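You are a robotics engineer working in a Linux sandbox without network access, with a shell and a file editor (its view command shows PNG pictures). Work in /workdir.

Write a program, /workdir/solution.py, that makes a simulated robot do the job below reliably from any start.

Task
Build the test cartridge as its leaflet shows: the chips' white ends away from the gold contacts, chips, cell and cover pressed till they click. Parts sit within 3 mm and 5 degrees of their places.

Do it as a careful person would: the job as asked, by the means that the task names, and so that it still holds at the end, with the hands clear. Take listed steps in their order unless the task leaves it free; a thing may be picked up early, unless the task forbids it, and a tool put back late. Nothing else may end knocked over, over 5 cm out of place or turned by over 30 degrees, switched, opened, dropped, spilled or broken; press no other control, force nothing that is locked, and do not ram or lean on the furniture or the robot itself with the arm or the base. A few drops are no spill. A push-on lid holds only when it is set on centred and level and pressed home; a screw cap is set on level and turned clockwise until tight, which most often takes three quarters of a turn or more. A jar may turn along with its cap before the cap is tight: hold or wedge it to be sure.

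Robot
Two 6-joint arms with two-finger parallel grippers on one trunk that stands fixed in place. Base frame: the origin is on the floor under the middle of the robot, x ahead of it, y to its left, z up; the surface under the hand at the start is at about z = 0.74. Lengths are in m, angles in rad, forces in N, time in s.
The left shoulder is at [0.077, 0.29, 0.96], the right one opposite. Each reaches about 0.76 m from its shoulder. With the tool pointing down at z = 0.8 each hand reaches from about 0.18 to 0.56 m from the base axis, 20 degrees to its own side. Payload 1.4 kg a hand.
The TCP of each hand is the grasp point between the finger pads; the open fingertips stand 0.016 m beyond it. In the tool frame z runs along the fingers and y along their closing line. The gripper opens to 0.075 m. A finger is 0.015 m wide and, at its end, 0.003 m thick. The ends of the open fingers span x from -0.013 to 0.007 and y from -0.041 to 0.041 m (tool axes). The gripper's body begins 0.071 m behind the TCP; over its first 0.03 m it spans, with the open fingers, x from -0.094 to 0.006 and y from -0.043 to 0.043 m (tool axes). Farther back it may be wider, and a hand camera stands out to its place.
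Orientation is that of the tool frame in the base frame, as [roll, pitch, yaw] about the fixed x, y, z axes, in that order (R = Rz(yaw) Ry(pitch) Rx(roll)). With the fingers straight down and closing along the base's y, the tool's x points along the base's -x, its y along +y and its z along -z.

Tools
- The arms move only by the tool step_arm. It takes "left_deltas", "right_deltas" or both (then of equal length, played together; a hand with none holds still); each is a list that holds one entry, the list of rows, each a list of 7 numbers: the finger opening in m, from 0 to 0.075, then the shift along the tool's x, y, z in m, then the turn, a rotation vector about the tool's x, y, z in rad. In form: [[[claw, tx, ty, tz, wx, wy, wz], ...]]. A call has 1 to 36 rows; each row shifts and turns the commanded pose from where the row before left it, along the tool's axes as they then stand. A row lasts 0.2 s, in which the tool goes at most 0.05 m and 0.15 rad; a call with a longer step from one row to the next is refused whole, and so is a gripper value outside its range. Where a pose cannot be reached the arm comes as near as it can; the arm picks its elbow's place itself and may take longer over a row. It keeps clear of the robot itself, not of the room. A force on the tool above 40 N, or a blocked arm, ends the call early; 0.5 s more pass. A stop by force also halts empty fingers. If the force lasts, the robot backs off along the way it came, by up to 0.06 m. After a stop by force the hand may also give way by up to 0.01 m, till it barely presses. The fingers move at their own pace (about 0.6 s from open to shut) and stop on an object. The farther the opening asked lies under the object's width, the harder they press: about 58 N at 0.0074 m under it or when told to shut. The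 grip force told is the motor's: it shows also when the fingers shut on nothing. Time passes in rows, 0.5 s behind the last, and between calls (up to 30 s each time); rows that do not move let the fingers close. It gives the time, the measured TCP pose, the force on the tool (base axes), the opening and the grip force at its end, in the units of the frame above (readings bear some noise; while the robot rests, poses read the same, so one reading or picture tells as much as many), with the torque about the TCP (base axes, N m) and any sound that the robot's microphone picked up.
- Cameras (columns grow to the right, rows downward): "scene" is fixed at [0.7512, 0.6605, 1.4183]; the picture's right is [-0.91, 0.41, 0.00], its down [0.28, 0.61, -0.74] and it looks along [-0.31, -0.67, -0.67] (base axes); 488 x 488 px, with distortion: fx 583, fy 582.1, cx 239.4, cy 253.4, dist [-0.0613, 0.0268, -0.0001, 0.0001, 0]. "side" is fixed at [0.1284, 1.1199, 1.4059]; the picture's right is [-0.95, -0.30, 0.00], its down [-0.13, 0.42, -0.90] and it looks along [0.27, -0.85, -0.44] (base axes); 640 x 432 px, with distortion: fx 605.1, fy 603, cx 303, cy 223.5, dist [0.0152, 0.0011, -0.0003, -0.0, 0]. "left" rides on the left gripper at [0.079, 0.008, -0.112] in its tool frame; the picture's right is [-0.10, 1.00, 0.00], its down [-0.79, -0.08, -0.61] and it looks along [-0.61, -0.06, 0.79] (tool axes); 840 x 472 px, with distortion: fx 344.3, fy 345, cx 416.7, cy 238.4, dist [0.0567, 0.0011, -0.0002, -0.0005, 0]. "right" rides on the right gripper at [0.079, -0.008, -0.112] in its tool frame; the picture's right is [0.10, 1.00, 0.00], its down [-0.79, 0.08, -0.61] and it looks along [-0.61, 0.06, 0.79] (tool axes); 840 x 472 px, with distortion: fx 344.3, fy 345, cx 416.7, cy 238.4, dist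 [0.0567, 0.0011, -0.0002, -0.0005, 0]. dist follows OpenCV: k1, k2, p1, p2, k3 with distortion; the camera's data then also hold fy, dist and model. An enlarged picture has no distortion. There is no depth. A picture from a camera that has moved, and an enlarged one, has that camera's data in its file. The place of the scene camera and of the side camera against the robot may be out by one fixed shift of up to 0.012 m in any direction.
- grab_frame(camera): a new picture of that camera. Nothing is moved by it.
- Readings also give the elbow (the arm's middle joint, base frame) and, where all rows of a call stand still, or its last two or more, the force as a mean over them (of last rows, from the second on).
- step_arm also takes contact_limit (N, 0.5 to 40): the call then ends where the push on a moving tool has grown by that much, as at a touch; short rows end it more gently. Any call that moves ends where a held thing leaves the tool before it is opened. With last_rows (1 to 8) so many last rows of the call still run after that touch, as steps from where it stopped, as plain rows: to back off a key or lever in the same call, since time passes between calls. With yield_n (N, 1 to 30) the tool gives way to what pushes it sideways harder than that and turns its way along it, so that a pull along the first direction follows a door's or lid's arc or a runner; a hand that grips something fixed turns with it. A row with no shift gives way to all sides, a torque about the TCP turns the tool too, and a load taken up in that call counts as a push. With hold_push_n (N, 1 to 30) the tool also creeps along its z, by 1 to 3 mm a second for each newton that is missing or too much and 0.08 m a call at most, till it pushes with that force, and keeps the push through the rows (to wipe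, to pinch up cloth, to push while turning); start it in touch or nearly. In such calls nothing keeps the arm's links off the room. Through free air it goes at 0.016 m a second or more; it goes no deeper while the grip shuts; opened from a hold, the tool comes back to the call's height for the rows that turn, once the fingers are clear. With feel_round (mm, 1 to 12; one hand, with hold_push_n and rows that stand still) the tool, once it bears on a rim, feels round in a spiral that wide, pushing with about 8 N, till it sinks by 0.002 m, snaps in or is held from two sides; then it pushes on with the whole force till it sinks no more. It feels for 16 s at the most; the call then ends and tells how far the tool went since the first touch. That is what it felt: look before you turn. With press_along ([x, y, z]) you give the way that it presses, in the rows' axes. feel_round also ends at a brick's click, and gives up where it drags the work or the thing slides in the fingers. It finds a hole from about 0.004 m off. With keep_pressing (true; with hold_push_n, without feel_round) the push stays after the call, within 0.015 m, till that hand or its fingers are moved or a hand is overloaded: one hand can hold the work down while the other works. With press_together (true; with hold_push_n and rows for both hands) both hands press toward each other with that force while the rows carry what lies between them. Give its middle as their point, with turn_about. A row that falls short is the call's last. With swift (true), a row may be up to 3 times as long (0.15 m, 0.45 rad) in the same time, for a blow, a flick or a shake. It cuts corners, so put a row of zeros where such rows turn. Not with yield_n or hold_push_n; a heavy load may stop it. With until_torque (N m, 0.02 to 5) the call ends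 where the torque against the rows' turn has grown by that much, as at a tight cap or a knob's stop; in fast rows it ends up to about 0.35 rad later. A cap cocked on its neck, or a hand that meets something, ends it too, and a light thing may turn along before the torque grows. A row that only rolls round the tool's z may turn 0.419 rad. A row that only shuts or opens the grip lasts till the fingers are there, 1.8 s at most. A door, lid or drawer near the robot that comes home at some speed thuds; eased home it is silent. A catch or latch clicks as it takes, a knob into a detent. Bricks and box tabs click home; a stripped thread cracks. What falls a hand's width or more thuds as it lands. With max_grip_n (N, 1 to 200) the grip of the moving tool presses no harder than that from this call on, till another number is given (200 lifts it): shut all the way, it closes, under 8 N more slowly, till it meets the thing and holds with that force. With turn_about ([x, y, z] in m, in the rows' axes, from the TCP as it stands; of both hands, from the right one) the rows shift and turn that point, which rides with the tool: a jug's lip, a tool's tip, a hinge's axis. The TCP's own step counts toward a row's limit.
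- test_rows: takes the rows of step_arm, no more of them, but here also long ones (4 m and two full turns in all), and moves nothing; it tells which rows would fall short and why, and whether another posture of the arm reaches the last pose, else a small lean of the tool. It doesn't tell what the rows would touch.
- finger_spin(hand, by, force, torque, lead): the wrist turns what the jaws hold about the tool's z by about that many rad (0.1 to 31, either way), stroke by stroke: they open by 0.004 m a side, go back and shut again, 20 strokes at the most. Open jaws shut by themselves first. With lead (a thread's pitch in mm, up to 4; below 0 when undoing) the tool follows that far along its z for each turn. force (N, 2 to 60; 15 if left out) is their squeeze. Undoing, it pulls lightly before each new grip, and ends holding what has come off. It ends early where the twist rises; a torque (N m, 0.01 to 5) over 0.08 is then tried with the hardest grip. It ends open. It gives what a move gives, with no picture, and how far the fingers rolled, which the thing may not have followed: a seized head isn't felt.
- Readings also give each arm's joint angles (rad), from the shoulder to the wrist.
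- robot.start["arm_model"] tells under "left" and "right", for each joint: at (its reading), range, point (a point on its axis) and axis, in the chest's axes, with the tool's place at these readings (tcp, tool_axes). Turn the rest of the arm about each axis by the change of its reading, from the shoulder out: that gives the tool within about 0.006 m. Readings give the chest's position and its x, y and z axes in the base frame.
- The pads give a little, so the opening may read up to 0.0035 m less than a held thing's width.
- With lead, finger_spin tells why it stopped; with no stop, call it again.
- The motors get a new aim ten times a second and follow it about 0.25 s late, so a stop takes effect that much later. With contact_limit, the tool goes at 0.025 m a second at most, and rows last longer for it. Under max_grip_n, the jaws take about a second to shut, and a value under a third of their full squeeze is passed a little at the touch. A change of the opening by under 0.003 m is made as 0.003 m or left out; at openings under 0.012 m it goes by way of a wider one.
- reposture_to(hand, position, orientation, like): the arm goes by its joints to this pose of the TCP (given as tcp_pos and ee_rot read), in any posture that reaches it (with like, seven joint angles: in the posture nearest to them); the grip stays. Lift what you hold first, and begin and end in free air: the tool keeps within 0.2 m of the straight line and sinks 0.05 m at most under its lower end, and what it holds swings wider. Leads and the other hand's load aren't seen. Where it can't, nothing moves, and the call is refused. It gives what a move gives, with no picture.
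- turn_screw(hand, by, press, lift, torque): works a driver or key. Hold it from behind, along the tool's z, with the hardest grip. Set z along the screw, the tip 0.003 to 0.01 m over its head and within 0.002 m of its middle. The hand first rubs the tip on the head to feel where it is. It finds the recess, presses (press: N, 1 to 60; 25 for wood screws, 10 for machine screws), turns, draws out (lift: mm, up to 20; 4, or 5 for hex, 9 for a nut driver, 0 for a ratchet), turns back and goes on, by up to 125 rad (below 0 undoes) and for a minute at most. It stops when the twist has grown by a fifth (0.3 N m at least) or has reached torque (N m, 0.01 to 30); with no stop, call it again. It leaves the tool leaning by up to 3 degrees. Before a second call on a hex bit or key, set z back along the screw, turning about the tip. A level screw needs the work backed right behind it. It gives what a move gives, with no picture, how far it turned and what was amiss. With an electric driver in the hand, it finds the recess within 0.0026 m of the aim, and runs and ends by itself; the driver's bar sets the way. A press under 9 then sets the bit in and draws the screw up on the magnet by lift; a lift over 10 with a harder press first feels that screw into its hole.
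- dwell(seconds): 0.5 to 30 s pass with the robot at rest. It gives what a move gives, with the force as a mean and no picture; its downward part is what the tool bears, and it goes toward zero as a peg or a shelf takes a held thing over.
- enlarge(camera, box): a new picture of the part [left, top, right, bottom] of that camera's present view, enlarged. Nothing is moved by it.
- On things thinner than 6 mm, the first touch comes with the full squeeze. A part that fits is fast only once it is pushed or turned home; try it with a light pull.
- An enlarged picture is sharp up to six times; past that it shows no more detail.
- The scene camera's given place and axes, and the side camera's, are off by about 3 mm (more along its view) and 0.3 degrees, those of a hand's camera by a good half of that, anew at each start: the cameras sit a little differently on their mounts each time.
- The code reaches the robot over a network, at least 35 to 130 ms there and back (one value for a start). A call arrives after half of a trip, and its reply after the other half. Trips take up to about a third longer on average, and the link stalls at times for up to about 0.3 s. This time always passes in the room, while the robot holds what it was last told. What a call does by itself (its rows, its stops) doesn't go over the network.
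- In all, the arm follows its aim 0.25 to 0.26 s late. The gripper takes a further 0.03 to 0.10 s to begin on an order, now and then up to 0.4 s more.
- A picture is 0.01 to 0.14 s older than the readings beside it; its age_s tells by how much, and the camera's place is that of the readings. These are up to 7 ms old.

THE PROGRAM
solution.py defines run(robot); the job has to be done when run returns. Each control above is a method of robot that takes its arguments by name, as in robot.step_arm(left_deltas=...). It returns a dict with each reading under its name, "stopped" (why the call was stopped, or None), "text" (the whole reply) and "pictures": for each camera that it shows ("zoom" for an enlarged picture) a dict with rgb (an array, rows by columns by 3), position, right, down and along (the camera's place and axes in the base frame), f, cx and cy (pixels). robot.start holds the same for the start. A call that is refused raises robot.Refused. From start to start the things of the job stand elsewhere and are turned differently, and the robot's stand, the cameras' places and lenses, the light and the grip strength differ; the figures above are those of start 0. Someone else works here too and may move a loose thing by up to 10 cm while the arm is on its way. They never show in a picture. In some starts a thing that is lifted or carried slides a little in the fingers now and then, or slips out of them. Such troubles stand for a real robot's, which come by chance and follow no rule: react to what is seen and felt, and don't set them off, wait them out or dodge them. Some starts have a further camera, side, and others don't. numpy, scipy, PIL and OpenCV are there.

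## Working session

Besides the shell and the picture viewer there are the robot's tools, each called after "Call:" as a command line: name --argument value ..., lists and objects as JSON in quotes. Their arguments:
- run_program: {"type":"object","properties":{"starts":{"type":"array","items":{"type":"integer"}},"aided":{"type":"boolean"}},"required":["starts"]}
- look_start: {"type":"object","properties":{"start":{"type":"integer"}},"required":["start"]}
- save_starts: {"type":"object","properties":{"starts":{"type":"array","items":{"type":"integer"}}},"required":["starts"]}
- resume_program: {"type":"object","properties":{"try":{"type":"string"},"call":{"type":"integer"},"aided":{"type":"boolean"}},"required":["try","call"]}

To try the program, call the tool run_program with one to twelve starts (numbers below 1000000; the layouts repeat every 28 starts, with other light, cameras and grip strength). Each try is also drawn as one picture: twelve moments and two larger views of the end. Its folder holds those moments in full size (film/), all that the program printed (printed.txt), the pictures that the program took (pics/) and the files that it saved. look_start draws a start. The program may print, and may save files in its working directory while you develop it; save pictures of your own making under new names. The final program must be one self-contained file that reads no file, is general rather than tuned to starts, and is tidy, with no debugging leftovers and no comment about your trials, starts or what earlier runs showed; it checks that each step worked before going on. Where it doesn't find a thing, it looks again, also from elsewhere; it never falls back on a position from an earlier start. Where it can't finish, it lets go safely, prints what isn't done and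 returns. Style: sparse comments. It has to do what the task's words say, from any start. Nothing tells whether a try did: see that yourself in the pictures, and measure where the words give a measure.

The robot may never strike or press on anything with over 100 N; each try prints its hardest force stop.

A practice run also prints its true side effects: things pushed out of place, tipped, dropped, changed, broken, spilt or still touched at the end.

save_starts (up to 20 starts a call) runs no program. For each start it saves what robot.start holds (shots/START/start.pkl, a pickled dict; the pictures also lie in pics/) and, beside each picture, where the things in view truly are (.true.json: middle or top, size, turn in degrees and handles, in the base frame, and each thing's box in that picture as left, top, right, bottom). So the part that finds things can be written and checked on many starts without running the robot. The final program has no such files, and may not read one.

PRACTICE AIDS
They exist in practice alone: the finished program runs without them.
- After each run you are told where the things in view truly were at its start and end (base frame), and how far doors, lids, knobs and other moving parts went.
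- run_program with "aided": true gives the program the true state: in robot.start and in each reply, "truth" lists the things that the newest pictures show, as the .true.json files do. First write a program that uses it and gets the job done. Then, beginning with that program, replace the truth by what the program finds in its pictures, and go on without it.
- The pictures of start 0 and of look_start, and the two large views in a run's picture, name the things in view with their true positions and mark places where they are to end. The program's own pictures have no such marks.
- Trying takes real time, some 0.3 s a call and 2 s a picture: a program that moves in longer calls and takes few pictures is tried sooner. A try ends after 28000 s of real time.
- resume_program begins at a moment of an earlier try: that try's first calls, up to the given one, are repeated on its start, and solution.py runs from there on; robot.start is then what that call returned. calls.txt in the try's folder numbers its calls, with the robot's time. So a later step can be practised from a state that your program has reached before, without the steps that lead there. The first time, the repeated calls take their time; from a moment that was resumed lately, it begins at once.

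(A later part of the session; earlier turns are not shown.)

```bash
cd /workdir; python3 -c "
import json,glob,pickle
for s in range(40):
    th={}
    for f in glob.glob(f'shots/{s}/pics/*.true.json'):
        for t in json.load(open(f))['things']: th[t['name']]=t
    d=pickle.load(open(f'shots/{s}/start.pkl','rb'))
    print('==',s, list(d['pictures']), d['left_tcp_pos'], d['right_tcp_pos'], d['pictures']['scene']['position'], d['pictures']['scene']['rgb'].shape)
    if s<30:
      for n in sorted(th):
        t=th[n]; print('   %-24s'%n,t['centre'],t['size'],t['yaw'],t['tilt'],t['foot_top_z'])
"; python3 -c "
import cv2, scipy, numpy, PIL; print(cv2.__version__, scipy.__version__, numpy.__version__)
import importlib
for m in ['torch','sklearn','skimage','numba','matplotlib','mujoco','jax']:
    try: importlib.import_module(m); print(m,'yes')
    except Exception as e: print(m,'no')
"; which gcc g++ cc
```

```text
== 0 ['scene', 'right', 'left', 'side'] [0.3098, 0.1243, 0.9646] [0.3007, -0.1462, 0.9642] [0.7512 0.6605 1.4183] (488, 488, 3)
   cartridge board          [0.573, 0.205, 0.767] [0.116, 0.05, 0.008] -90.0 0 [0.763, 0.771]
   cartridge bottom shell   [0.51, 0.02, 0.757] [0.124, 0.058, 0.013] -90.0 0 [0.751, 0.764]
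   cartridge cover          [0.591, -0.155, 0.761] [0.124, 0.058, 0.02] -45.0 0 [0.751, 0.77]
   cartridge kit board      [0.525, 0.02, 0.751] [0.56, 0.2, 0.023] -90.0 0 [0.74, 0.763]
   coin cell                [0.48, -0.175, 0.763] [0.024, 0.024, 0.005] -90.0 0 [0.761, 0.766]
   logic chip               [0.48, -0.105, 0.763] [0.008, 0.026, 0.01] -90.0 0 [0.758, 0.768]
   memory chip              [0.401, 0.173, 0.745] [0.016, 0.037, 0.01] 10.0 180 [0.74, 0.75]
   picture chip             [0.398, -0.062, 0.745] [0.016, 0.037, 0.01] -159.0 180 [0.74, 0.75]
   program chip             [0.508, 0.334, 0.745] [0.016, 0.037, 0.01] 136.0 0 [0.74, 0.75]
== 1 ['scene', 'right', 'left', 'side'] [0.3112, 0.1206, 0.9645] [0.2611, -0.465, 1.0046] [0.8662 0.3776 1.5137] (488, 488, 3)
   cartridge board          [0.573, 0.205, 0.767] [0.116, 0.05, 0.008] -90.0 0 [0.763, 0.771]
   cartridge bottom shell   [0.51, 0.02, 0.757] [0.124, 0.058, 0.013] -90.0 0 [0.751, 0.764]
   cartridge cover          [0.59, -0.192, 0.761] [0.124, 0.058, 0.02] -130.0 0 [0.751, 0.77]
   cartridge kit board      [0.525, 0.02, 0.751] [0.56, 0.2, 0.023] -90.0 0 [0.74, 0.763]
   coin cell                [0.48, -0.175, 0.763] [0.024, 0.024, 0.005] -90.0 0 [0.761, 0.766]
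   logic chip               [0.48, -0.105, 0.763] [0.008, 0.026, 0.01] -90.0 0 [0.758, 0.768]
   memory chip              [0.564, 0.287, 0.756] [0.016, 0.037, 0.01] -80.0 0 [0.751, 0.761]
   picture chip             [0.415, 0.075, 0.752] [0.016, 0.037, 0.01] -104.0 157 [0.74, 0.764]
   program chip             [0.396, -0.086, 0.745] [0.016, 0.037, 0.01] -179.0 180 [0.74, 0.75]
== 2 ['scene', 'right', 'left', 'side'] [0.308, 0.129, 0.9644] [0.2524, -0.4717, 0.9637] [0.8705 0.4472 1.3246] (488, 488, 3)
   cartridge board          [0.573, 0.155, 0.767] [0.116, 0.05, 0.008] -90.0 0 [0.763, 0.771]
   cartridge bottom shell   [0.51, -0.03, 0.757] [0.124, 0.058, 0.013] -90.0 0 [0.751, 0.764]
   cartridge cover          [0.598, -0.049, 0.761] [0.124, 0.058, 0.02] 79.0 0 [0.751, 0.77]
   cartridge kit board      [0.525, -0.03, 0.751] [0.56, 0.2, 0.023] -90.0 0 [0.74, 0.763]
   coin cell                [0.48, -0.225, 0.763] [0.024, 0.024, 0.005] -90.0 0 [0.761, 0.766]
   logic chip               [0.48, -0.155, 0.763] [0.008, 0.026, 0.01] -90.0 0 [0.758, 0.768]
   memory chip              [0.442, 0.003, 0.756] [0.016, 0.037, 0.01] 148.0 0 [0.751, 0.761]
   picture chip             [0.431, -0.057, 0.756] [0.016, 0.037, 0.01] 38.0 0 [0.751, 0.761]
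   program chip             [0.383, 0.184, 0.745] [0.016, 0.037, 0.01] 171.0 180 [0.74, 0.75]
== 3 ['scene', 'right', 'left', 'side'] [0.2377, 0.4878, 0.9959] [0.2798, -0.4329, 0.9637] [ 0.8433 -0.4646  1.6018] (488, 488, 3)
   cartridge board          [0.573, 0.255, 0.767] [0.116, 0.05, 0.008] -90.0 0 [0.763, 0.771]
   cartridge cover          [0.598, 0.055, 0.761] [0.124, 0.058, 0.02] -96.0 0 [0.751, 0.77]
   coin cell                [0.48, -0.125, 0.763] [0.024, 0.024, 0.005] -90.0 0 [0.761, 0.766]
   logic chip               [0.48, -0.055, 0.763] [0.008, 0.026, 0.01] -90.0 0 [0.758, 0.768]
   memory chip              [0.527, 0.374, 0.745] [0.016, 0.037, 0.01] -35.0 180 [0.74, 0.75]
   picture chip             [0.397, 0.015, 0.745] [0.016, 0.037, 0.01] 151.0 180 [0.74, 0.75]
   program chip             [0.435, 0.209, 0.756] [0.016, 0.037, 0.01] -86.0 0 [0.751, 0.761]
== 4 ['scene', 'right', 'left', 'side'] [0.2535, 0.4706, 0.963] [0.2666, -0.4529, 0.9626] [ 0.0484 -0.4534  1.6455] (488, 488, 3)
   cartridge board          [0.573, 0.205, 0.767] [0.116, 0.05, 0.008] -90.0 0 [0.763, 0.771]
   cartridge cover          [0.601, -0.135, 0.761] [0.124, 0.058, 0.02] 76.0 0 [0.751, 0.77]
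   coin cell                [0.48, -0.175, 0.763] [0.024, 0.024, 0.005] -90.0 0 [0.761, 0.766]
   logic chip               [0.48, -0.105, 0.763] [0.008, 0.026, 0.01] -90.0 0 [0.758, 0.768]
   memory chip              [0.435, 0.204, 0.756] [0.016, 0.037, 0.01] -121.0 0 [0.751, 0.761]
   picture chip             [0.436, 0.122, 0.756] [0.016, 0.037, 0.01] -99.0 0 [0.751, 0.761]
   program chip             [0.568, 0.289, 0.756] [0.016, 0.037, 0.01] 103.0 0 [0.751, 0.761]
== 5 ['scene', 'right', 'left', 'side'] [0.2521, 0.4777, 0.964] [0.2704, -0.45, 0.9632] [0.7493 0.6226 1.5011] (488, 488, 3)
   cartridge board          [0.523, 0.205, 0.767] [0.116, 0.05, 0.008] -90.0 0 [0.763, 0.771]
   cartridge cover          [0.523, -0.165, 0.761] [0.124, 0.058, 0.02] -90.0 0 [0.751, 0.77]
   coin cell                [0.43, -0.175, 0.763] [0.024, 0.024, 0.005] -90.0 0 [0.761, 0.766]
   logic chip               [0.43, -0.105, 0.763] [0.008, 0.026, 0.01] -90.0 0 [0.758, 0.768]
   memory chip              [0.388, 0.255, 0.756] [0.016, 0.037, 0.01] 18.0 0 [0.751, 0.761]
   picture chip             [0.378, 0.184, 0.756] [0.016, 0.037, 0.01] 146.0 0 [0.751, 0.761]
   program chip             [0.466, 0.327, 0.745] [0.016, 0.037, 0.01] -58.0 180 [0.74, 0.75]
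== 6 ['scene', 'right', 'left', 'side'] [0.2724, 0.4478, 0.9634] [0.3485, -0.1862, 0.9642] [0.3299 0.7438 1.517 ] (488, 488, 3)
   cartridge board          [0.573, 0.205, 0.767] [0.116, 0.05, 0.008] -90.0 0 [0.763, 0.771]
   cartridge bottom shell   [0.51, 0.02, 0.757] [0.124, 0.058, 0.013] -90.0 0 [0.751, 0.764]
   cartridge cover          [0.579, -0.192, 0.761] [0.124, 0.058, 0.02] -134.0 0 [0.751, 0.77]
   cartridge kit board      [0.525, 0.02, 0.751] [0.56, 0.2, 0.023] -90.0 0 [0.74, 0.763]
   coin cell                [0.48, -0.175, 0.763] [0.024, 0.024, 0.005] -90.0 0 [0.761, 0.766]
   logic chip               [0.48, -0.105, 0.763] [0.008, 0.026, 0.01] -90.0 0 [0.758, 0.768]
   memory chip              [0.437, 0.088, 0.756] [0.016, 0.037, 0.01] -33.0 0 [0.751, 0.761]
   picture chip             [0.407, -0.121, 0.745] [0.016, 0.037, 0.01] -19.0 0 [0.74, 0.75]
   program chip             [0.503, 0.313, 0.745] [0.016, 0.037, 0.01] -101.0 0 [0.74, 0.75]
== 7 ['scene', 'right', 'left', 'side'] [0.241, 0.4883, 0.964] [0.2786, -0.4357, 1.0097] [0.2829 0.6381 1.6351] (488, 488, 3)
   cartridge board          [0.573, 0.255, 0.767] [0.116, 0.05, 0.008] -90.0 0 [0.763, 0.771]
   cartridge cover          [0.566, -0.15, 0.761] [0.124, 0.058, 0.02] 55.0 0 [0.751, 0.77]
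   coin cell                [0.48, -0.125, 0.763] [0.024, 0.024, 0.005] -90.0 0 [0.761, 0.766]
   logic chip               [0.48, -0.055, 0.763] [0.008, 0.026, 0.01] -90.0 0 [0.758, 0.768]
   memory chip              [0.507, 0.366, 0.75] [0.016, 0.037, 0.01] -179.0 20 [0.739, 0.761]
   picture chip             [0.48, 0.195, 0.763] [0.016, 0.037, 0.01] -90.0 0 [0.758, 0.768]
   program chip             [0.402, 0.075, 0.745] [0.016, 0.037, 0.01] -158.0 180 [0.74, 0.75]
== 8 ['scene', 'right', 'left', 'side'] [0.3588, 0.2196, 0.9643] [0.2768, -0.4414, 0.964] [0.7879 0.4108 1.5366] (488, 488, 3)
   cartridge board          [0.573, 0.205, 0.767] [0.116, 0.05, 0.008] -90.0 0 [0.763, 0.771]
   cartridge bottom shell   [0.51, 0.02, 0.757] [0.124, 0.058, 0.013] -90.0 0 [0.751, 0.764]
   cartridge cover          [0.585, -0.126, 0.761] [0.124, 0.058, 0.02] -29.0 0 [0.751, 0.77]
   cartridge kit board      [0.525, 0.02, 0.751] [0.56, 0.2, 0.023] -90.0 0 [0.74, 0.763]
   coin cell                [0.48, -0.175, 0.763] [0.024, 0.024, 0.005] -90.0 0 [0.761, 0.766]
   logic chip               [0.48, -0.105, 0.763] [0.008, 0.026, 0.01] -90.0 0 [0.758, 0.768]
   memory chip              [0.4, -0.066, 0.745] [0.016, 0.037, 0.01] 28.0 180 [0.74, 0.75]
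   picture chip             [0.434, 0.265, 0.756] [0.016, 0.037, 0.01] 46.0 0 [0.751, 0.761]
   program chip             [0.404, 0.191, 0.745] [0.016, 0.037, 0.01] 84.0 0 [0.74, 0.75]
== 9 ['scene', 'right', 'left', 'side'] [0.2754, 0.4375, 0.9608] [0.2429, -0.4853, 0.964] [ 0.0663 -0.5034  1.6339] (488, 488, 3)
   cartridge board          [0.573, 0.105, 0.767] [0.116, 0.05, 0.008] -90.0 0 [0.763, 0.771]
   cartridge cover          [0.576, -0.282, 0.761] [0.124, 0.058, 0.02] -80.0 0 [0.751, 0.77]
   coin cell                [0.48, -0.275, 0.763] [0.024, 0.024, 0.005] -90.0 0 [0.761, 0.766]
   logic chip               [0.48, -0.205, 0.763] [0.008, 0.026, 0.01] -90.0 0 [0.758, 0.768]
   memory chip              [0.434, 0.005, 0.756] [0.016, 0.037, 0.01] 121.0 0 [0.751, 0.761]
   picture chip             [0.655, 0.138, 0.745] [0.016, 0.037, 0.01] 0.0 180 [0.74, 0.75]
   program chip             [0.567, 0.224, 0.745] [0.016, 0.037, 0.01] 156.0 0 [0.74, 0.75]
== 10 ['scene', 'right', 'left', 'side'] [0.2561, 0.4659, 0.9591] [0.2655, -0.459, 1.0167] [0.657  0.9663 1.7218] (488, 488, 3)
   cartridge board          [0.573, 0.205, 0.767] [0.116, 0.05, 0.008] -90.0 0 [0.763, 0.771]
   cartridge cover          [0.573, -0.165, 0.761] [0.124, 0.058, 0.02] -90.0 0 [0.751, 0.77]
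   coin cell                [0.48, -0.175, 0.763] [0.024, 0.024, 0.005] -90.0 0 [0.761, 0.766]
   logic chip               [0.48, -0.105, 0.763] [0.008, 0.026, 0.01] -90.0 0 [0.758, 0.768]
   memory chip              [0.429, 0.217, 0.756] [0.016, 0.037, 0.01] -158.0 0 [0.751, 0.761]
   picture chip             [0.387, 0.095, 0.745] [0.016, 0.037, 0.01] 2.0 180 [0.74, 0.75]
   program chip             [0.517, 0.198, 0.756] [0.016, 0.037, 0.01] 44.0 0 [0.751, 0.761]
== 11 ['scene', 'right', 'left', 'side'] [0.2811, 0.5733, 0.9611] [0.289, -0.4232, 0.9639] [ 1.6000e-03 -4.2790e-01  1.6124e+00] (488, 488, 3)
   cartridge board          [0.573, 0.255, 0.767] [0.116, 0.05, 0.008] -90.0 0 [0.763, 0.771]
   cartridge cover          [0.582, -0.145, 0.761] [0.124, 0.058, 0.02] 32.0 0 [0.751, 0.77]
   coin cell                [0.48, -0.125, 0.763] [0.024, 0.024, 0.005] -90.0 0 [0.761, 0.766]
   logic chip               [0.48, -0.055, 0.763] [0.008, 0.026, 0.01] -90.0 0 [0.758, 0.768]
   memory chip              [0.448, 0.314, 0.756] [0.016, 0.037, 0.01] -27.0 0 [0.751, 0.761]
   picture chip             [0.549, 0.384, 0.745] [0.016, 0.037, 0.01] 159.0 0 [0.74, 0.75]
   program chip             [0.439, 0.107, 0.756] [0.016, 0.037, 0.01] -124.0 0 [0.751, 0.761]
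== 12 ['scene', 'right', 'left', 'side'] [0.252, 0.4781, 0.9643] [0.2698, -0.4478, 1.0175] [ 0.0327 -0.3951  1.6661] (488, 488, 3)
   cartridge board          [0.573, 0.255, 0.767] [0.116, 0.05, 0.008] -90.0 0 [0.763, 0.771]
   cartridge cover          [0.573, -0.115, 0.761] [0.124, 0.058, 0.02] -90.0 0 [0.751, 0.77]
   coin cell                [0.48, -0.125, 0.763] [0.024, 0.024, 0.005] -90.0 0 [0.761, 0.766]
   logic chip               [0.48, -0.055, 0.763] [0.008, 0.026, 0.01] -90.0 0 [0.758, 0.768]
   memory chip              [0.513, 0.222, 0.756] [0.016, 0.037, 0.01] 49.0 0 [0.751, 0.761]
   picture chip             [0.4, -0.001, 0.745] [0.016, 0.037, 0.01] -3.0 180 [0.74, 0.75]
   program chip             [0.555, 0.359, 0.752] [0.016, 0.037, 0.01] 150.0 26 [0.739, 0.765]
== 13 ['scene', 'right', 'left', 'side'] [0.3271, 0.2207, 0.9646] [0.2815, -0.4328, 0.9639] [0.4558 0.5454 1.5378] (488, 488, 3)
   cartridge board          [0.573, 0.255, 0.767] [0.116, 0.05, 0.008] -90.0 0 [0.763, 0.771]
   cartridge bottom shell   [0.51, 0.07, 0.757] [0.124, 0.058, 0.013] -90.0 0 [0.751, 0.764]
   cartridge cover          [0.591, -0.071, 0.761] [0.124, 0.058, 0.02] 134.0 0 [0.751, 0.77]
   cartridge kit board      [0.525, 0.07, 0.751] [0.56, 0.2, 0.023] -90.0 0 [0.74, 0.763]
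   coin cell                [0.48, -0.125, 0.763] [0.024, 0.024, 0.005] -90.0 0 [0.761, 0.766]
   logic chip               [0.48, -0.055, 0.763] [0.008, 0.026, 0.01] -90.0 0 [0.758, 0.768]
   memory chip              [0.428, -0.014, 0.756] [0.016, 0.037, 0.01] -26.0 0 [0.751, 0.761]
   picture chip             [0.389, 0.188, 0.745] [0.016, 0.037, 0.01] -42.0 180 [0.74, 0.75]
   program chip             [0.437, 0.105, 0.756] [0.016, 0.037, 0.01] -39.0 0 [0.751, 0.761]
== 14 ['scene', 'right', 'left', 'side'] [0.2593, 0.4591, 0.9907] [0.259, -0.4608, 1.0054] [0.8048 0.5409 1.5765] (488, 488, 3)
   cartridge board          [0.573, 0.205, 0.767] [0.116, 0.05, 0.008] -90.0 0 [0.763, 0.771]
   cartridge cover          [0.573, -0.165, 0.761] [0.124, 0.058, 0.02] -90.0 0 [0.751, 0.77]
   coin cell                [0.48, -0.175, 0.763] [0.024, 0.024, 0.005] -90.0 0 [0.761, 0.766]
   logic chip               [0.48, -0.105, 0.763] [0.008, 0.026, 0.01] -90.0 0 [0.758, 0.768]
   memory chip              [0.452, 0.129, 0.764] [0.016, 0.037, 0.01] 93.0 0 [0.759, 0.769]
   picture chip             [0.433, 0.032, 0.756] [0.016, 0.037, 0.01] 94.0 0 [0.751, 0.761]
   program chip             [0.406, 0.082, 0.749] [0.016, 0.037, 0.01] -55.0 117 [0.739, 0.758]
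== 15 ['scene', 'right', 'left', 'side'] [0.2695, 0.4503, 0.963] [0.2512, -0.4744, 0.9636] [0.5022 0.6933 1.5155] (488, 488, 3)
   cartridge board          [0.573, 0.205, 0.767] [0.116, 0.05, 0.008] -90.0 0 [0.763, 0.771]
   cartridge cover          [0.563, -0.148, 0.761] [0.124, 0.058, 0.02] 61.0 0 [0.751, 0.77]
   coin cell                [0.48, -0.175, 0.763] [0.024, 0.024, 0.005] -90.0 0 [0.761, 0.766]
   logic chip               [0.48, -0.105, 0.763] [0.008, 0.026, 0.01] -90.0 0 [0.758, 0.768]
   memory chip              [0.65, 0.315, 0.745] [0.016, 0.037, 0.01] -132.0 180 [0.74, 0.75]
   picture chip             [0.406, -0.131, 0.745] [0.016, 0.037, 0.01] -10.0 0 [0.74, 0.75]
   program chip             [0.438, 0.156, 0.756] [0.016, 0.037, 0.01] 0.0 0 [0.751, 0.761]
== 16 ['scene', 'right', 'left', 'side'] [0.2298, 0.4972, 0.964] [0.2866, -0.4235, 0.9621] [0.7737 0.5619 1.5984] (488, 488, 3)
   cartridge board          [0.523, 0.205, 0.767] [0.116, 0.05, 0.008] -90.0 0 [0.763, 0.771]
   cartridge cover          [0.557, 0.019, 0.761] [0.124, 0.058, 0.02] 80.0 0 [0.751, 0.77]
   coin cell                [0.43, -0.175, 0.763] [0.024, 0.024, 0.005] -90.0 0 [0.761, 0.766]
   logic chip               [0.43, -0.105, 0.763] [0.008, 0.026, 0.01] -90.0 0 [0.758, 0.768]
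   memory chip              [0.342, 0.251, 0.745] [0.016, 0.037, 0.01] -21.0 180 [0.74, 0.75]
   picture chip             [0.488, 0.297, 0.756] [0.016, 0.037, 0.01] 117.0 0 [0.751, 0.761]
   program chip             [0.344, 0.167, 0.745] [0.016, 0.037, 0.01] 6.0 180 [0.74, 0.75]
== 17 ['scene', 'right', 'left', 'side'] [0.2091, 0.513, 0.9981] [0.2961, -0.4003, 0.9603] [0.6494 0.6809 1.604 ] (488, 488, 3)
   cartridge board          [0.573, 0.305, 0.767] [0.116, 0.05, 0.008] -90.0 0 [0.763, 0.771]
   cartridge cover          [0.603, 0.012, 0.761] [0.124, 0.058, 0.02] -106.0 0 [0.751, 0.77]
   coin cell                [0.48, -0.075, 0.763] [0.024, 0.024, 0.005] -90.0 0 [0.761, 0.766]
   logic chip               [0.48, -0.005, 0.763] [0.008, 0.026, 0.01] -90.0 0 [0.758, 0.768]
   memory chip              [0.596, 0.443, 0.745] [0.016, 0.037, 0.01] -129.0 180 [0.74, 0.75]
   picture chip             [0.444, 0.314, 0.759] [0.016, 0.037, 0.01] 60.0 12 [0.751, 0.768]
   program chip             [0.652, 0.357, 0.745] [0.016, 0.037, 0.01] -14.0 180 [0.74, 0.75]
== 18 ['scene', 'right', 'left', 'side'] [0.3182, 0.1009, 0.9646] [0.3365, -0.2057, 0.9645] [ 0.7606 -0.3938  1.5047] (488, 488, 3)
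   cartridge board          [0.573, 0.155, 0.767] [0.116, 0.05, 0.008] -90.0 0 [0.763, 0.771]
   cartridge bottom shell   [0.51, -0.03, 0.757] [0.124, 0.058, 0.013] -90.0 0 [0.751, 0.764]
   cartridge cover          [0.6, 0.006, 0.761] [0.124, 0.058, 0.02] 96.0 0 [0.751, 0.77]
   cartridge kit board      [0.525, -0.03, 0.751] [0.56, 0.2, 0.023] -90.0 0 [0.74, 0.763]
   coin cell                [0.48, -0.225, 0.763] [0.024, 0.024, 0.005] -90.0 0 [0.761, 0.766]
   logic chip               [0.48, -0.155, 0.763] [0.008, 0.026, 0.01] -90.0 0 [0.758, 0.768]
   memory chip              [0.544, 0.281, 0.745] [0.016, 0.037, 0.01] -102.0 180 [0.74, 0.75]
   picture chip             [0.396, -0.153, 0.745] [0.016, 0.037, 0.01] -25.0 180 [0.74, 0.75]
   program chip             [0.409, 0.159, 0.745] [0.016, 0.037, 0.01] 165.0 0 [0.74, 0.75]
== 19 ['scene', 'right', 'left', 'side'] [0.3477, 0.1878, 0.9641] [0.3172, -0.1052, 0.9645] [0.7942 0.4158 1.4937] (488, 488, 3)
   cartridge board          [0.523, 0.205, 0.767] [0.116, 0.05, 0.008] -90.0 0 [0.763, 0.771]
   cartridge bottom shell   [0.46, 0.02, 0.757] [0.124, 0.058, 0.013] -90.0 0 [0.751, 0.764]
   cartridge cover          [0.535, -0.174, 0.761] [0.124, 0.058, 0.02] 149.0 0 [0.751, 0.77]
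   cartridge kit board      [0.475, 0.02, 0.751] [0.56, 0.2, 0.023] -90.0 0 [0.74, 0.763]
   cartridge leaflet        [0.715, 0.02, 0.873] [0.42, 0.193, 0.265] -90.0 0 [0.74, 1.005]
   coin cell                [0.43, -0.175, 0.763] [0.024, 0.024, 0.005] -90.0 0 [0.761, 0.766]
   logic chip               [0.43, -0.105, 0.763] [0.008, 0.026, 0.01] -90.0 0 [0.758, 0.768]
   memory chip              [0.385, 0.24, 0.756] [0.016, 0.037, 0.01] 25.0 0 [0.751, 0.761]
   picture chip             [0.46, 0.186, 0.764] [0.016, 0.037, 0.01] 93.0 0 [0.759, 0.769]
   program chip             [0.381, 0.046, 0.756] [0.016, 0.037, 0.01] -30.0 0 [0.751, 0.761]
== 20 ['scene', 'right', 'left', 'side'] [0.2824, 0.4314, 0.9849] [0.2348, -0.4878, 0.9633] [0.6047 0.6185 1.6025] (488, 488, 3)
   cartridge board          [0.573, 0.105, 0.767] [0.116, 0.05, 0.008] -90.0 0 [0.763, 0.771]
   cartridge cover          [0.563, -0.223, 0.761] [0.124, 0.058, 0.02] -74.0 0 [0.751, 0.77]
   coin cell                [0.48, -0.275, 0.763] [0.024, 0.024, 0.005] -90.0 0 [0.761, 0.766]
   logic chip               [0.48, -0.205, 0.763] [0.008, 0.026, 0.01] -90.0 0 [0.758, 0.768]
   memory chip              [0.436, 0.143, 0.756] [0.016, 0.037, 0.01] -34.0 0 [0.751, 0.761]
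   picture chip             [0.535, 0.011, 0.756] [0.016, 0.037, 0.01] 106.0 0 [0.751, 0.761]
   program chip             [0.444, 0.041, 0.756] [0.016, 0.037, 0.01] -164.0 0 [0.751, 0.761]
== 21 ['scene', 'right', 'left', 'side'] [0.3036, 0.1391, 1.0044] [0.3043, -0.1382, 0.9643] [ 0.7819 -0.2654  1.5238] (488, 488, 3)
   cartridge board          [0.523, 0.205, 0.767] [0.116, 0.05, 0.008] -90.0 0 [0.763, 0.771]
   cartridge bottom shell   [0.46, 0.02, 0.757] [0.124, 0.058, 0.013] -90.0 0 [0.751, 0.764]
   cartridge cover          [0.523, -0.165, 0.761] [0.124, 0.058, 0.02] -90.0 0 [0.751, 0.77]
   cartridge kit board      [0.475, 0.02, 0.751] [0.56, 0.2, 0.023] -90.0 0 [0.74, 0.763]
   cartridge leaflet        [0.71, -0.037, 0.873] [0.42, 0.193, 0.265] -96.0 0 [0.74, 1.005]
   coin cell                [0.43, -0.175, 0.763] [0.024, 0.024, 0.005] -90.0 0 [0.761, 0.766]
   logic chip               [0.43, -0.105, 0.763] [0.008, 0.026, 0.01] -90.0 0 [0.758, 0.768]
   memory chip              [0.394, 0.076, 0.756] [0.016, 0.037, 0.01] 103.0 0 [0.751, 0.761]
   picture chip             [0.45, 0.18, 0.756] [0.016, 0.037, 0.01] -80.0 0 [0.751, 0.761]
   program chip             [0.345, 0.176, 0.745] [0.016, 0.037, 0.01] 153.0 180 [0.74, 0.75]
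== 22 ['scene', 'right', 'left', 'side'] [0.2448, 0.4772, 0.961] [0.2755, -0.4466, 0.9989] [0.116 0.855 1.833] (488, 488, 3)
   cartridge board          [0.573, 0.255, 0.767] [0.116, 0.05, 0.008] -90.0 0 [0.763, 0.771]
   cartridge cover          [0.593, -0.127, 0.761] [0.124, 0.058, 0.02] -113.0 0 [0.751, 0.77]
   coin cell                [0.48, -0.125, 0.763] [0.024, 0.024, 0.005] -90.0 0 [0.761, 0.766]
   logic chip               [0.48, -0.055, 0.763] [0.008, 0.026, 0.01] -90.0 0 [0.758, 0.768]
   memory chip              [0.652, 0.279, 0.745] [0.016, 0.037, 0.01] 131.0 180 [0.74, 0.75]
   picture chip             [0.438, 0.075, 0.756] [0.016, 0.037, 0.01] -73.0 0 [0.751, 0.761]
   program chip             [0.529, 0.379, 0.745] [0.016, 0.037, 0.01] -86.0 180 [0.74, 0.75]
== 23 ['scene', 'right', 'left', 'side'] [0.2817, 0.4295, 0.9627] [0.3277, -0.2191, 0.9848] [0.7085 0.7505 1.3818] (488, 488, 3)
   cartridge board          [0.573, 0.105, 0.767] [0.116, 0.05, 0.008] -90.0 0 [0.763, 0.771]
   cartridge bottom shell   [0.51, -0.08, 0.757] [0.124, 0.058, 0.013] -90.0 0 [0.751, 0.764]
   cartridge cover          [0.578, -0.291, 0.761] [0.124, 0.058, 0.02] 93.0 0 [0.751, 0.77]
   cartridge kit board      [0.525, -0.08, 0.751] [0.56, 0.2, 0.023] -90.0 0 [0.74, 0.763]
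   coin cell                [0.48, -0.275, 0.763] [0.024, 0.024, 0.005] -90.0 0 [0.761, 0.766]
   logic chip               [0.48, -0.205, 0.763] [0.008, 0.026, 0.01] -90.0 0 [0.758, 0.768]
   memory chip              [0.44, -0.165, 0.756] [0.016, 0.037, 0.01] 121.0 0 [0.751, 0.761]
   picture chip             [0.427, 0.08, 0.756] [0.016, 0.037, 0.01] 105.0 0 [0.751, 0.761]
   program chip             [0.398, -0.076, 0.745] [0.016, 0.037, 0.01] -161.0 180 [0.74, 0.75]
== 24 ['scene', 'right', 'left', 'side'] [0.2492, 0.1086, 1.021] [0.3348, -0.2101, 0.9642] [0.2114 0.5696 1.342 ] (488, 488, 3)
   cartridge board          [0.573, 0.105, 0.767] [0.116, 0.05, 0.008] -90.0 0 [0.763, 0.771]
   cartridge bottom shell   [0.51, -0.08, 0.757] [0.124, 0.058, 0.013] -90.0 0 [0.751, 0.764]
   cartridge cover          [0.6, -0.176, 0.761] [0.124, 0.058, 0.02] -97.0 0 [0.751, 0.77]
   cartridge kit board      [0.525, -0.08, 0.751] [0.56, 0.2, 0.023] -90.0 0 [0.74, 0.763]
   coin cell                [0.48, -0.275, 0.763] [0.024, 0.024, 0.005] -90.0 0 [0.761, 0.766]
   logic chip               [0.48, -0.205, 0.763] [0.008, 0.026, 0.01] -90.0 0 [0.758, 0.768]
   memory chip              [0.417, -0.116, 0.752] [0.016, 0.037, 0.01] -81.0 26 [0.739, 0.765]
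   picture chip             [0.396, 0.152, 0.745] [0.016, 0.037, 0.01] -150.0 180 [0.74, 0.75]
   program chip             [0.44, -0.058, 0.756] [0.016, 0.037, 0.01] -61.0 0 [0.751, 0.761]
== 25 ['scene', 'right', 'left', 'side'] [0.2406, 0.4839, 1.0003] [0.2784, -0.4384, 0.9626] [0.8088 0.6418 1.5579] (488, 488, 3)
   cartridge board          [0.573, 0.205, 0.767] [0.116, 0.05, 0.008] -90.0 0 [0.763, 0.771]
   cartridge cover          [0.581, -0.107, 0.761] [0.124, 0.058, 0.02] 169.0 0 [0.751, 0.77]
   coin cell                [0.48, -0.175, 0.763] [0.024, 0.024, 0.005] -90.0 0 [0.761, 0.766]
   logic chip               [0.48, -0.105, 0.763] [0.008, 0.026, 0.01] -90.0 0 [0.758, 0.768]
   memory chip              [0.437, 0.008, 0.756] [0.016, 0.037, 0.01] 153.0 0 [0.751, 0.761]
   picture chip             [0.5, 0.296, 0.756] [0.016, 0.037, 0.01] -136.0 0 [0.751, 0.761]
   program chip             [0.437, 0.223, 0.756] [0.016, 0.037, 0.01] 115.0 0 [0.751, 0.761]
== 26 ['scene', 'right', 'left', 'side'] [0.2418, 0.4854, 0.9645] [0.2795, -0.4405, 0.9873] [0.5182 0.7614 1.4718] (488, 488, 3)
   cartridge board          [0.523, 0.205, 0.767] [0.116, 0.05, 0.008] -90.0 0 [0.763, 0.771]
   cartridge cover          [0.525, -0.109, 0.761] [0.124, 0.058, 0.02] -21.0 0 [0.751, 0.77]
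   coin cell                [0.43, -0.175, 0.763] [0.024, 0.024, 0.005] -90.0 0 [0.761, 0.766]
   logic chip               [0.43, -0.105, 0.763] [0.008, 0.026, 0.01] -90.0 0 [0.758, 0.768]
   memory chip              [0.465, 0.115, 0.756] [0.016, 0.037, 0.01] 77.0 0 [0.751, 0.761]
   picture chip             [0.609, 0.282, 0.745] [0.016, 0.037, 0.01] 46.0 180 [0.74, 0.75]
   program chip             [0.386, 0.09, 0.756] [0.016, 0.037, 0.01] -151.0 0 [0.751, 0.761]
== 27 ['scene', 'right', 'left', 'side'] [0.2688, 0.4555, 0.9934] [0.2543, -0.472, 1.0215] [ 0.075  -0.4474  1.6733] (488, 488, 3)
   cartridge board          [0.573, 0.205, 0.767] [0.116, 0.05, 0.008] -90.0 0 [0.763, 0.771]
   cartridge cover          [0.587, -0.181, 0.761] [0.124, 0.058, 0.02] 96.0 0 [0.751, 0.77]
   coin cell                [0.48, -0.175, 0.763] [0.024, 0.024, 0.005] -90.0 0 [0.761, 0.766]
   logic chip               [0.48, -0.105, 0.763] [0.008, 0.026, 0.01] -90.0 0 [0.758, 0.768]
   memory chip              [0.45, 0.15, 0.756] [0.016, 0.037, 0.01] -170.0 0 [0.751, 0.761]
   picture chip             [0.439, -0.058, 0.756] [0.016, 0.037, 0.01] 140.0 0 [0.751, 0.761]
   program chip             [0.42, 0.068, 0.754] [0.016, 0.037, 0.01] -118.0 30 [0.739, 0.768]
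== 28 ['scene', 'right', 'left', 'side'] [0.2652, 0.4526, 1.0115] [0.2904, -0.1651, 0.9924] [0.819  0.6049 1.5313] (488, 488, 3)
   cartridge board          [0.573, 0.205, 0.767] [0.116, 0.05, 0.008] -90.0 0 [0.763, 0.771]
   cartridge bottom shell   [0.51, 0.02, 0.757] [0.124, 0.058, 0.013] -90.0 0 [0.751, 0.764]
   cartridge cover          [0.591, -0.155, 0.761] [0.124, 0.058, 0.02] -45.0 0 [0.751, 0.77]
   cartridge kit board      [0.525, 0.02, 0.751] [0.56, 0.2, 0.023] -90.0 0 [0.74, 0.763]
   coin cell                [0.48, -0.175, 0.763] [0.024, 0.024, 0.005] -90.0 0 [0.761, 0.766]
   logic chip               [0.48, -0.105, 0.763] [0.008, 0.026, 0.01] -90.0 0 [0.758, 0.768]
   memory chip              [0.401, 0.173, 0.745] [0.016, 0.037, 0.01] 10.0 180 [0.74, 0.75]
   picture chip             [0.398, -0.062, 0.745] [0.016, 0.037, 0.01] -159.0 180 [0.74, 0.75]
   program chip             [0.508, 0.334, 0.745] [0.016, 0.037, 0.01] 136.0 0 [0.74, 0.75]
== 29 ['scene', 'right', 'left', 'side'] [0.2622, 0.4616, 1.015] [0.2602, -0.4645, 0.9841] [ 0.1851 -0.4921  1.6874] (488, 488, 3)
   cartridge board          [0.573, 0.205, 0.767] [0.116, 0.05, 0.008] -90.0 0 [0.763, 0.771]
   cartridge cover          [0.59, -0.192, 0.761] [0.124, 0.058, 0.02] -130.0 0 [0.751, 0.77]
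   coin cell                [0.48, -0.175, 0.763] [0.024, 0.024, 0.005] -90.0 0 [0.761, 0.766]
   logic chip               [0.48, -0.105, 0.763] [0.008, 0.026, 0.01] -90.0 0 [0.758, 0.768]
   memory chip              [0.564, 0.287, 0.756] [0.016, 0.037, 0.01] -80.0 0 [0.751, 0.761]
   picture chip             [0.415, 0.075, 0.752] [0.016, 0.037, 0.01] -104.0 157 [0.74, 0.764]
   program chip             [0.396, -0.086, 0.745] [0.016, 0.037, 0.01] -179.0 180 [0.74, 0.75]
== 30 ['scene', 'right', 'left', 'side'] [0.2667, 0.4499, 1.005] [0.2528, -0.4719, 0.9636] [ 0.0349 -0.4841  1.6253] (488, 488, 3)
== 31 ['scene', 'right', 'left', 'side'] [0.2381, 0.4901, 0.9639] [0.2802, -0.433, 1.0105] [ 0.0912 -0.4585  1.656 ] (488, 488, 3)
== 32 ['scene', 'right', 'left', 'side'] [0.2527, 0.47, 0.9629] [0.2669, -0.4533, 0.9627] [0.6881 0.6861 1.5133] (488, 488, 3)
== 33 ['scene', 'right', 'left', 'side'] [0.3091, 0.1255, 0.9646] [0.2692, -0.4477, 1.0154] [0.4233 0.572  1.5379] (488, 488, 3)
== 34 ['scene', 'right', 'left', 'side'] [0.3082, 0.1291, 0.9646] [0.2478, -0.4758, 0.9645] [0.4594 0.6001 1.5022] (488, 488, 3)
== 35 ['scene', 'right', 'left', 'side'] [0.2408, 0.488, 0.9643] [0.2784, -0.4354, 0.9638] [0.1541 0.5957 1.6276] (488, 488, 3)
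== 36 ['scene', 'right', 'left', 'side'] [0.3716, 0.2127, 0.9645] [0.2758, -0.4396, 0.9911] [ 0.1538 -0.511   1.622 ] (488, 488, 3)
== 37 ['scene', 'right', 'left', 'side'] [0.2764, 0.4393, 0.962] [0.2424, -0.4843, 0.9638] [ 0.2291 -0.5701  1.654 ] (488, 488, 3)
== 38 ['scene', 'right', 'left', 'side'] [0.2556, 0.4656, 0.9598] [0.373, -0.1894, 0.9646] [ 0.8512 -0.3167  1.5222] (488, 488, 3)
== 39 ['scene', 'right', 'left', 'side'] [0.2263, 0.4959, 1.005] [0.2869, -0.4203, 0.9626] [0.5426 0.8439 1.3874] (488, 488, 3)
4.12.0 1.16.1 2.3.5
torch no
sklearn no
skimage no
numba no
matplotlib no
mujoco yes
jax nowhich: no gcc in (/usr/local/sbin:/usr/local/bin:/usr/sbin:/usr/bin:/sbin:/bin)
which: no g++ in (/usr/local/sbin:/usr/local/bin:/usr/sbin:/usr/bin:/sbin:/bin)
which: no cc in (/usr/local/sbin:/usr/local/bin:/usr/sbin:/usr/bin:/sbin:/bin)
```

```bash
cd /workdir; mkdir -p view; cat > mont.py <<'E'
import sys,cv2,numpy as np
def mont(files,out,cols,w=None,scale=1):
    ims=[cv2.imread(f) if isinstance(f,str) else f for f in files]
    if w: ims=[cv2.resize(i,(w,int(i.shape[0]*w/i.shape[1])),interpolation=cv2.INTER_AREA if w<i.shape[1] else cv2.INTER_CUBIC) for i in ims]
    H=max(i.shape[0] for i in ims);W=max(i.shape[1] for i in ims)
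    rows=(len(ims)+cols-1)//cols
    M=np.zeros((rows*H,cols*W,3),np.uint8)
    for k,i in enumerate(ims):
        M[k//cols*H:k//cols*H+i.shape[0],k%cols*W:k%cols*W+i.shape[1]]=i
    cv2.imwrite(out,M)
if __name__=='__main__':
    mont(sys.argv[4:],sys.argv[1],int(sys.argv[2]),int(sys.argv[3]) or None)
E
python3 mont.py view/a.png 4 0 shots/{0,1,2,3,4,5,6,7,8,9,10,11}/pics/000_scene.png
cat > solution.py <<'E'
def run(robot):
    r=robot.enlarge(camera="side", box=[50,100,260,320])
    print(r["text"]); print({k:(v.shape if k=='rgb' else v) for k,v in r["pictures"]["zoom"].items()})
    r=robot.enlarge(camera="scene", box=[160,220,260,320])
    print({k:(v.shape if k=='rgb' else v) for k,v in r["pictures"]["zoom"].items()})
    r=robot.enlarge(camera="scene", box=[170,320,260,410])
    r=robot.enlarge(camera="scene", box=[80,170,220,250])
    r=robot.enlarge(camera="left", box=[330,200,470,320])
    print({k:(v.shape if k=='rgb' else v) for k,v in r["pictures"]["zoom"].items()})
    r=robot.enlarge(camera="left", box=[420,140,640,330])
    r=robot.grab_frame(camera="left")
    print(r.keys(), r["text"])
    r=robot.step_arm(left_deltas=[[[0.075,0,0,0,0,0,0]]])
    print(r.keys(), r["text"], r['pictures'].keys())
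    print([m for m in dir(robot) if not m.startswith('_')])
E
```

```text
(no output)
```

Call:
run_program --starts '[0]'

```text
start 0: the program ran to its end; ended at 2 s after 8 calls; force stops 0; side effects: none; picture: runs/003_start0/film.png
truly, at the start (base frame, m): cartridge board middle [0.573, 0.205, 0.767], turned -90.0 degrees; program chip middle [0.508, 0.334, 0.745], turned 136.0 degrees; picture chip middle [0.398, -0.062, 0.745], turned -159.0 degrees; memory chip middle [0.401, 0.173, 0.745], turned 10.0 degrees; logic chip middle [0.48, -0.105, 0.763], turned -90.0 degrees; coin cell middle [0.48, -0.175, 0.763], turned -90.0 degrees; cartridge cover middle [0.591, -0.155, 0.761], turned -45.0 degrees; cartridge bottom shell middle [0.51, 0.02, 0.757], turned -90.0 degrees; cartridge kit board middle [0.525, 0.02, 0.751], turned -90.0 degrees
truly, at the end (base frame, m): cartridge board middle [0.573, 0.205, 0.767], turned -90.0 degrees; program chip middle [0.508, 0.334, 0.745], turned 136.0 degrees; picture chip middle [0.398, -0.062, 0.745], turned -159.0 degrees; memory chip middle [0.401, 0.173, 0.745], turned 10.0 degrees; logic chip middle [0.48, -0.105, 0.763], turned -90.0 degrees; coin cell middle [0.48, -0.175, 0.763], turned -90.0 degrees; cartridge cover middle [0.591, -0.155, 0.761], turned -45.0 degrees; cartridge bottom shell middle [0.51, 0.02, 0.757], turned -90.0 degrees; cartridge kit board middle [0.525, 0.02, 0.751], turned -90.0 degrees
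1.97 times; it has an f, cx and cy of its own
{'position': array([0.1284, 1.1199, 1.4059]), 'right': array([-0.9531, -0.3026,  0.    ]), 'down': array([-0.1338,  0.4215, -0.8969]), 'along': array([ 0.2714, -0.8548, -0.4423]), 'f': 1193.6, 'cx': 611.1, 'cy': 244.1, 'age_s': 0.02, 'rgb': (435, 640, 3)}
{'position': array([0.7512, 0.6605, 1.4183]), 'right': array([-0.9099,  0.4147,  0.    ]), 'down': array([ 0.2787,  0.6115, -0.7405]), 'along': array([-0.3071, -0.6738, -0.672 ]), 'f': 2835.1, 'cx': 387.1, 'cy': 163.0, 'age_s': 0.019, 'rgb': (488, 488, 3)}
{'position': array([0.2316, 0.1339, 1.0773]), 'right': array([ 0.1  ,  0.995, -0.006]), 'down': array([ 0.7867, -0.0753,  0.6127]), 'along': array([ 0.6092, -0.066 , -0.7903]), 'f': 1368.5, 'cx': 485.7, 'cy': 152.0, 'age_s': 0.025, 'rgb': (475, 840, 3)}
dict_keys(['stopped', 'text', 'taken', 'pictures']) taken
dict_keys(['stopped', 'text', 'time_s', 'left_tcp_pos', 'left_ee_rot', 'left_wrist_force', 'left_mean force', 'left_ft_torque', 'left_gripper_width', 'left_grip_force', 'left_joint angles', 'left_elbow', 'right_tcp_pos', 'right_ee_rot', 'right_wrist_force', 'right_mean force', 'right_ft_torque', 'right_gripper_width', 'right_grip_force', 'right_joint angles', 'right_elbow', "left joints allow a turn about the tool's z of", 'chest position', 'chest axes', 'pictures']) time_s: 1.6
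left_tcp_pos: [0.3098, 0.1243, 0.9646]
left_ee_rot: [-3.136, 0.0, 3.138]
left_wrist_force: [0.5, 0.0, 0.6]
left_mean force: [0.1, -0.11, 0.1]
left_ft_torque: [0.02, 0.02, 0.02]
left_gripper_width: 0.0749
left_grip_force: 0.0
left_joint angles: [0.538, 0.267, 0.0, 1.583, 1.29, 1.566, 0.534]
left_elbow: [0.137, 0.2539, 1.215]
right_tcp_pos: [0.3007, -0.1462, 0.9642]
right_ee_rot: [3.136, 0.001, -3.14]
right_wrist_force: [-0.6, -0.3, -0.2]
right_mean force: [-0.56, -0.33, -0.23]
right_ft_torque: [-0.01, 0.0, -0.02]
right_gripper_width: 0.0749
right_grip_force: 0.0
right_joint angles: [0.494, 0.194, 0.0, 1.674, 1.271, 1.567, 0.492]
right_elbow: [0.1221, -0.2662, 1.2191]
left joints allow a turn about the tool's z of: [2.793, -1.571]
chest position: [0.0003, -0.0002, 0.9602]
chest axes: [[1.0, 0.0, 0.0], [0.0, 1.0, 0.0], [0.0, 0.0, 1.0]] dict_keys([])
['Refused', 'start']
```

View /workdir/view/a.png

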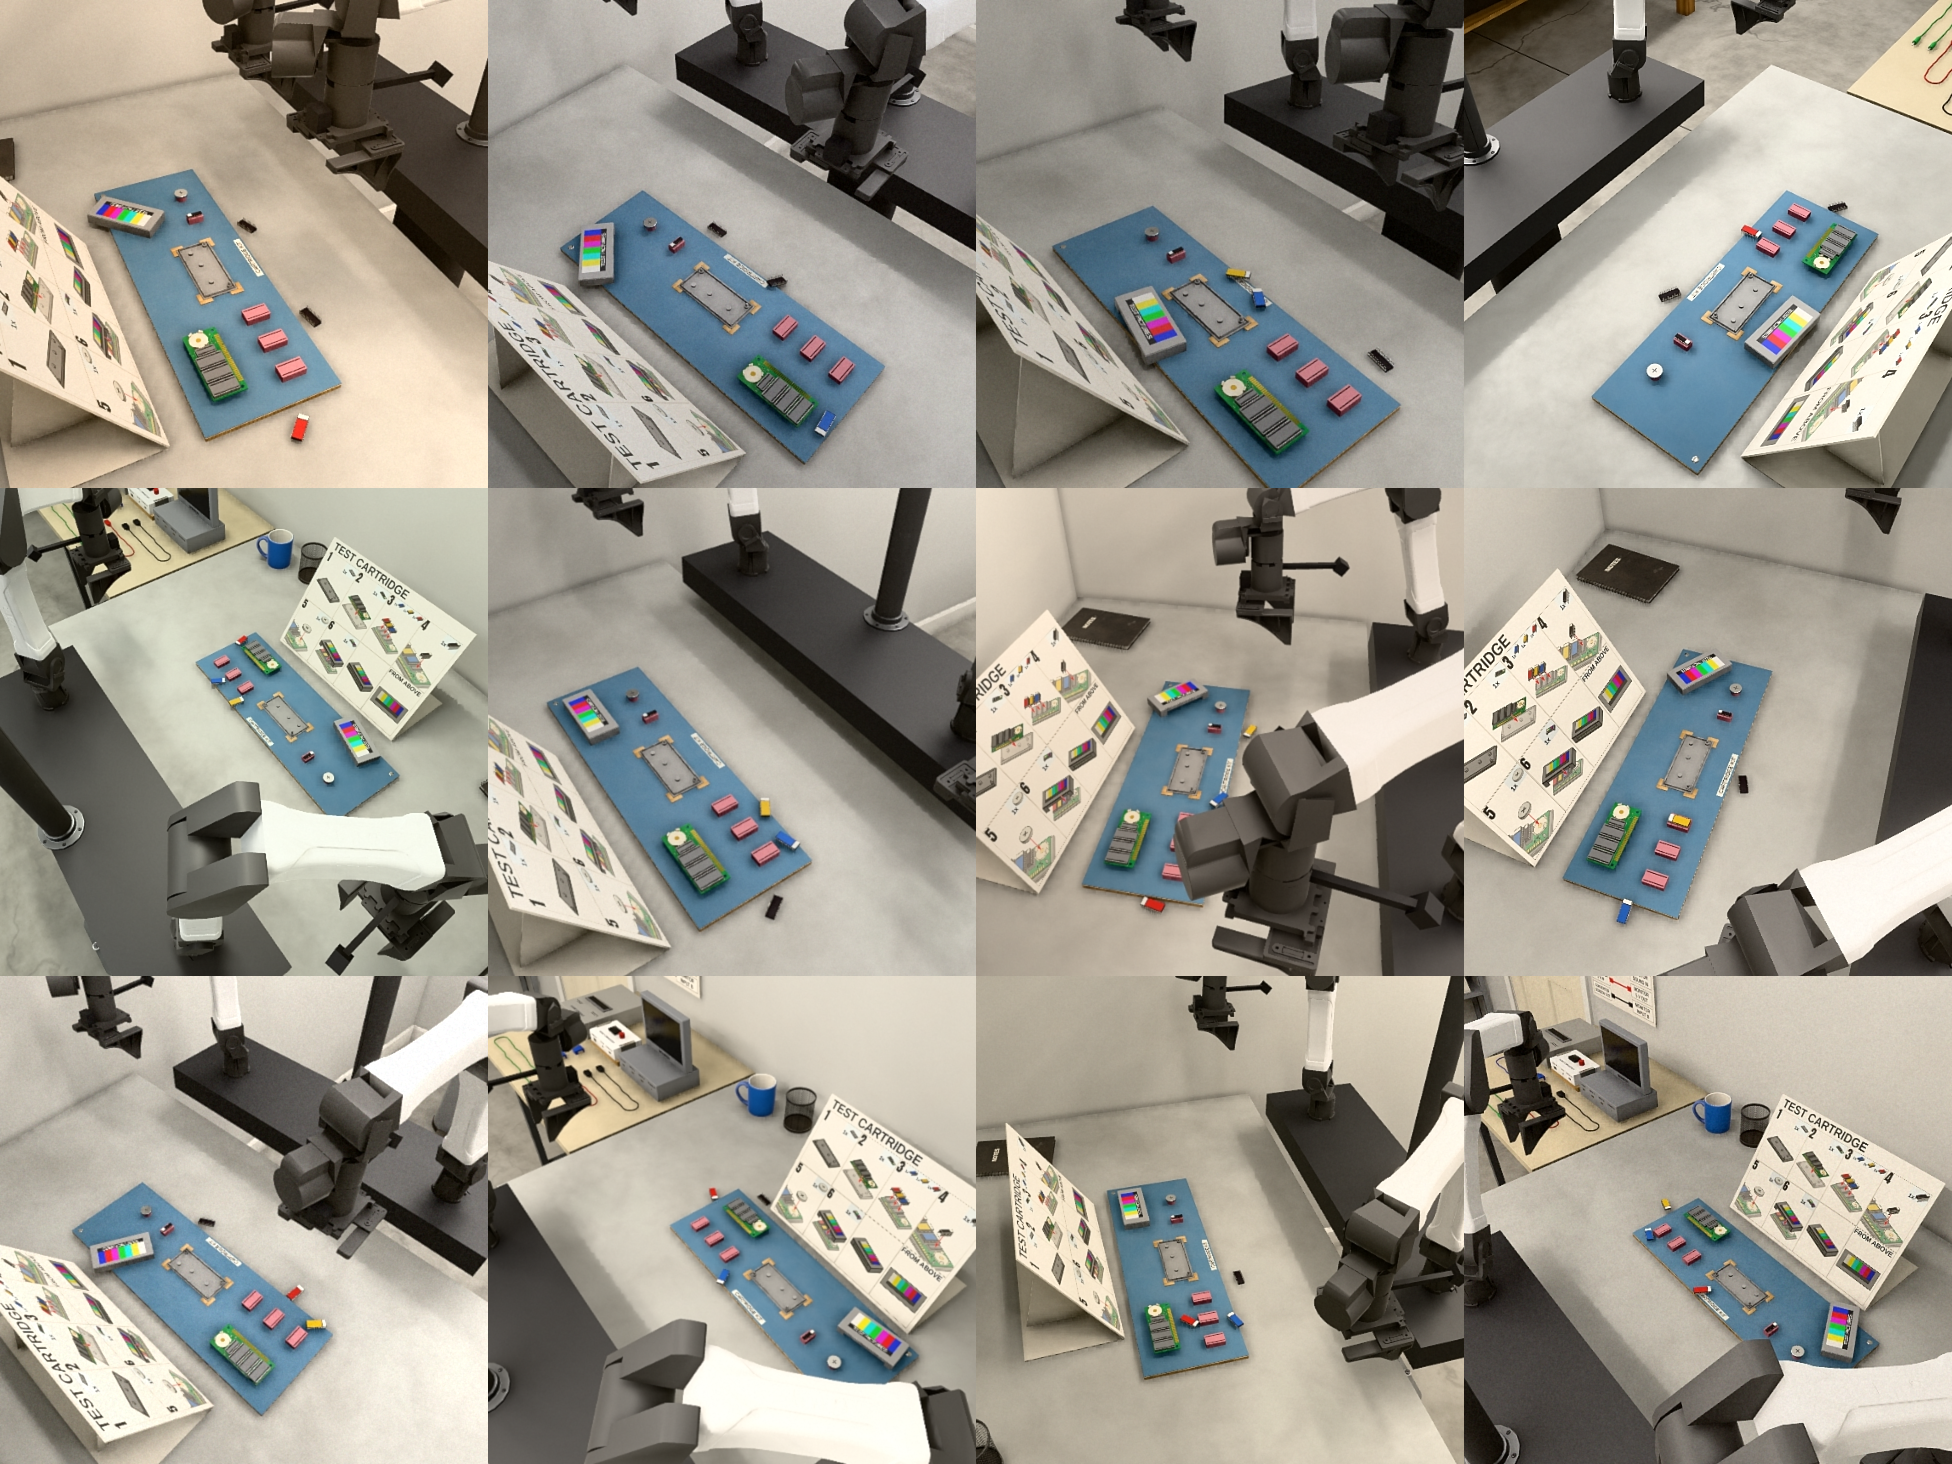

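```bash
cd /workdir; ls -R runs/003_start0; cat runs/003_start0/calls.txt; cat > solution.py <<'E'
def run(robot):
    for box in ([280,45,480,255],[295,60,375,140],[345,85,425,165],[385,110,465,190],[280,105,360,185],[310,135,390,215],[355,165,435,245],[200,135,290,225],[250,190,330,270],[300,225,390,315]):
        r=robot.enlarge(camera="scene", box=box)
E
```

```text
runs/003_start0:
calls.txt
film
film.png
pics
printed.txt
solution.py

runs/003_start0/film:
00_0s.png
01_0s.png
02_0s.png
03_0s.png
04_0s.png
05_0s.png
06_2s.png
07_2s.png
08_2s.png
09_2s.png
10_2s.png
11_2s.png

runs/003_start0/pics:
000_left.json
000_left.png
000_right.json
000_right.png
000_scene.json
000_scene.png
000_side.json
000_side.png
001_zoom.json
001_zoom.png
002_zoom.json
002_zoom.png
003_zoom.json
003_zoom.png
004_zoom.json
004_zoom.png
005_zoom.json
005_zoom.png
006_zoom.json
006_zoom.png
007_left.json
007_left.png
1 0.1 s enlarge
2 0.2 s enlarge
3 0.3 s enlarge
4 0.5 s enlarge
5 0.6 s enlarge
6 0.7 s enlarge
7 0.8 s grab_frame
8 1.6 s step_arm
```

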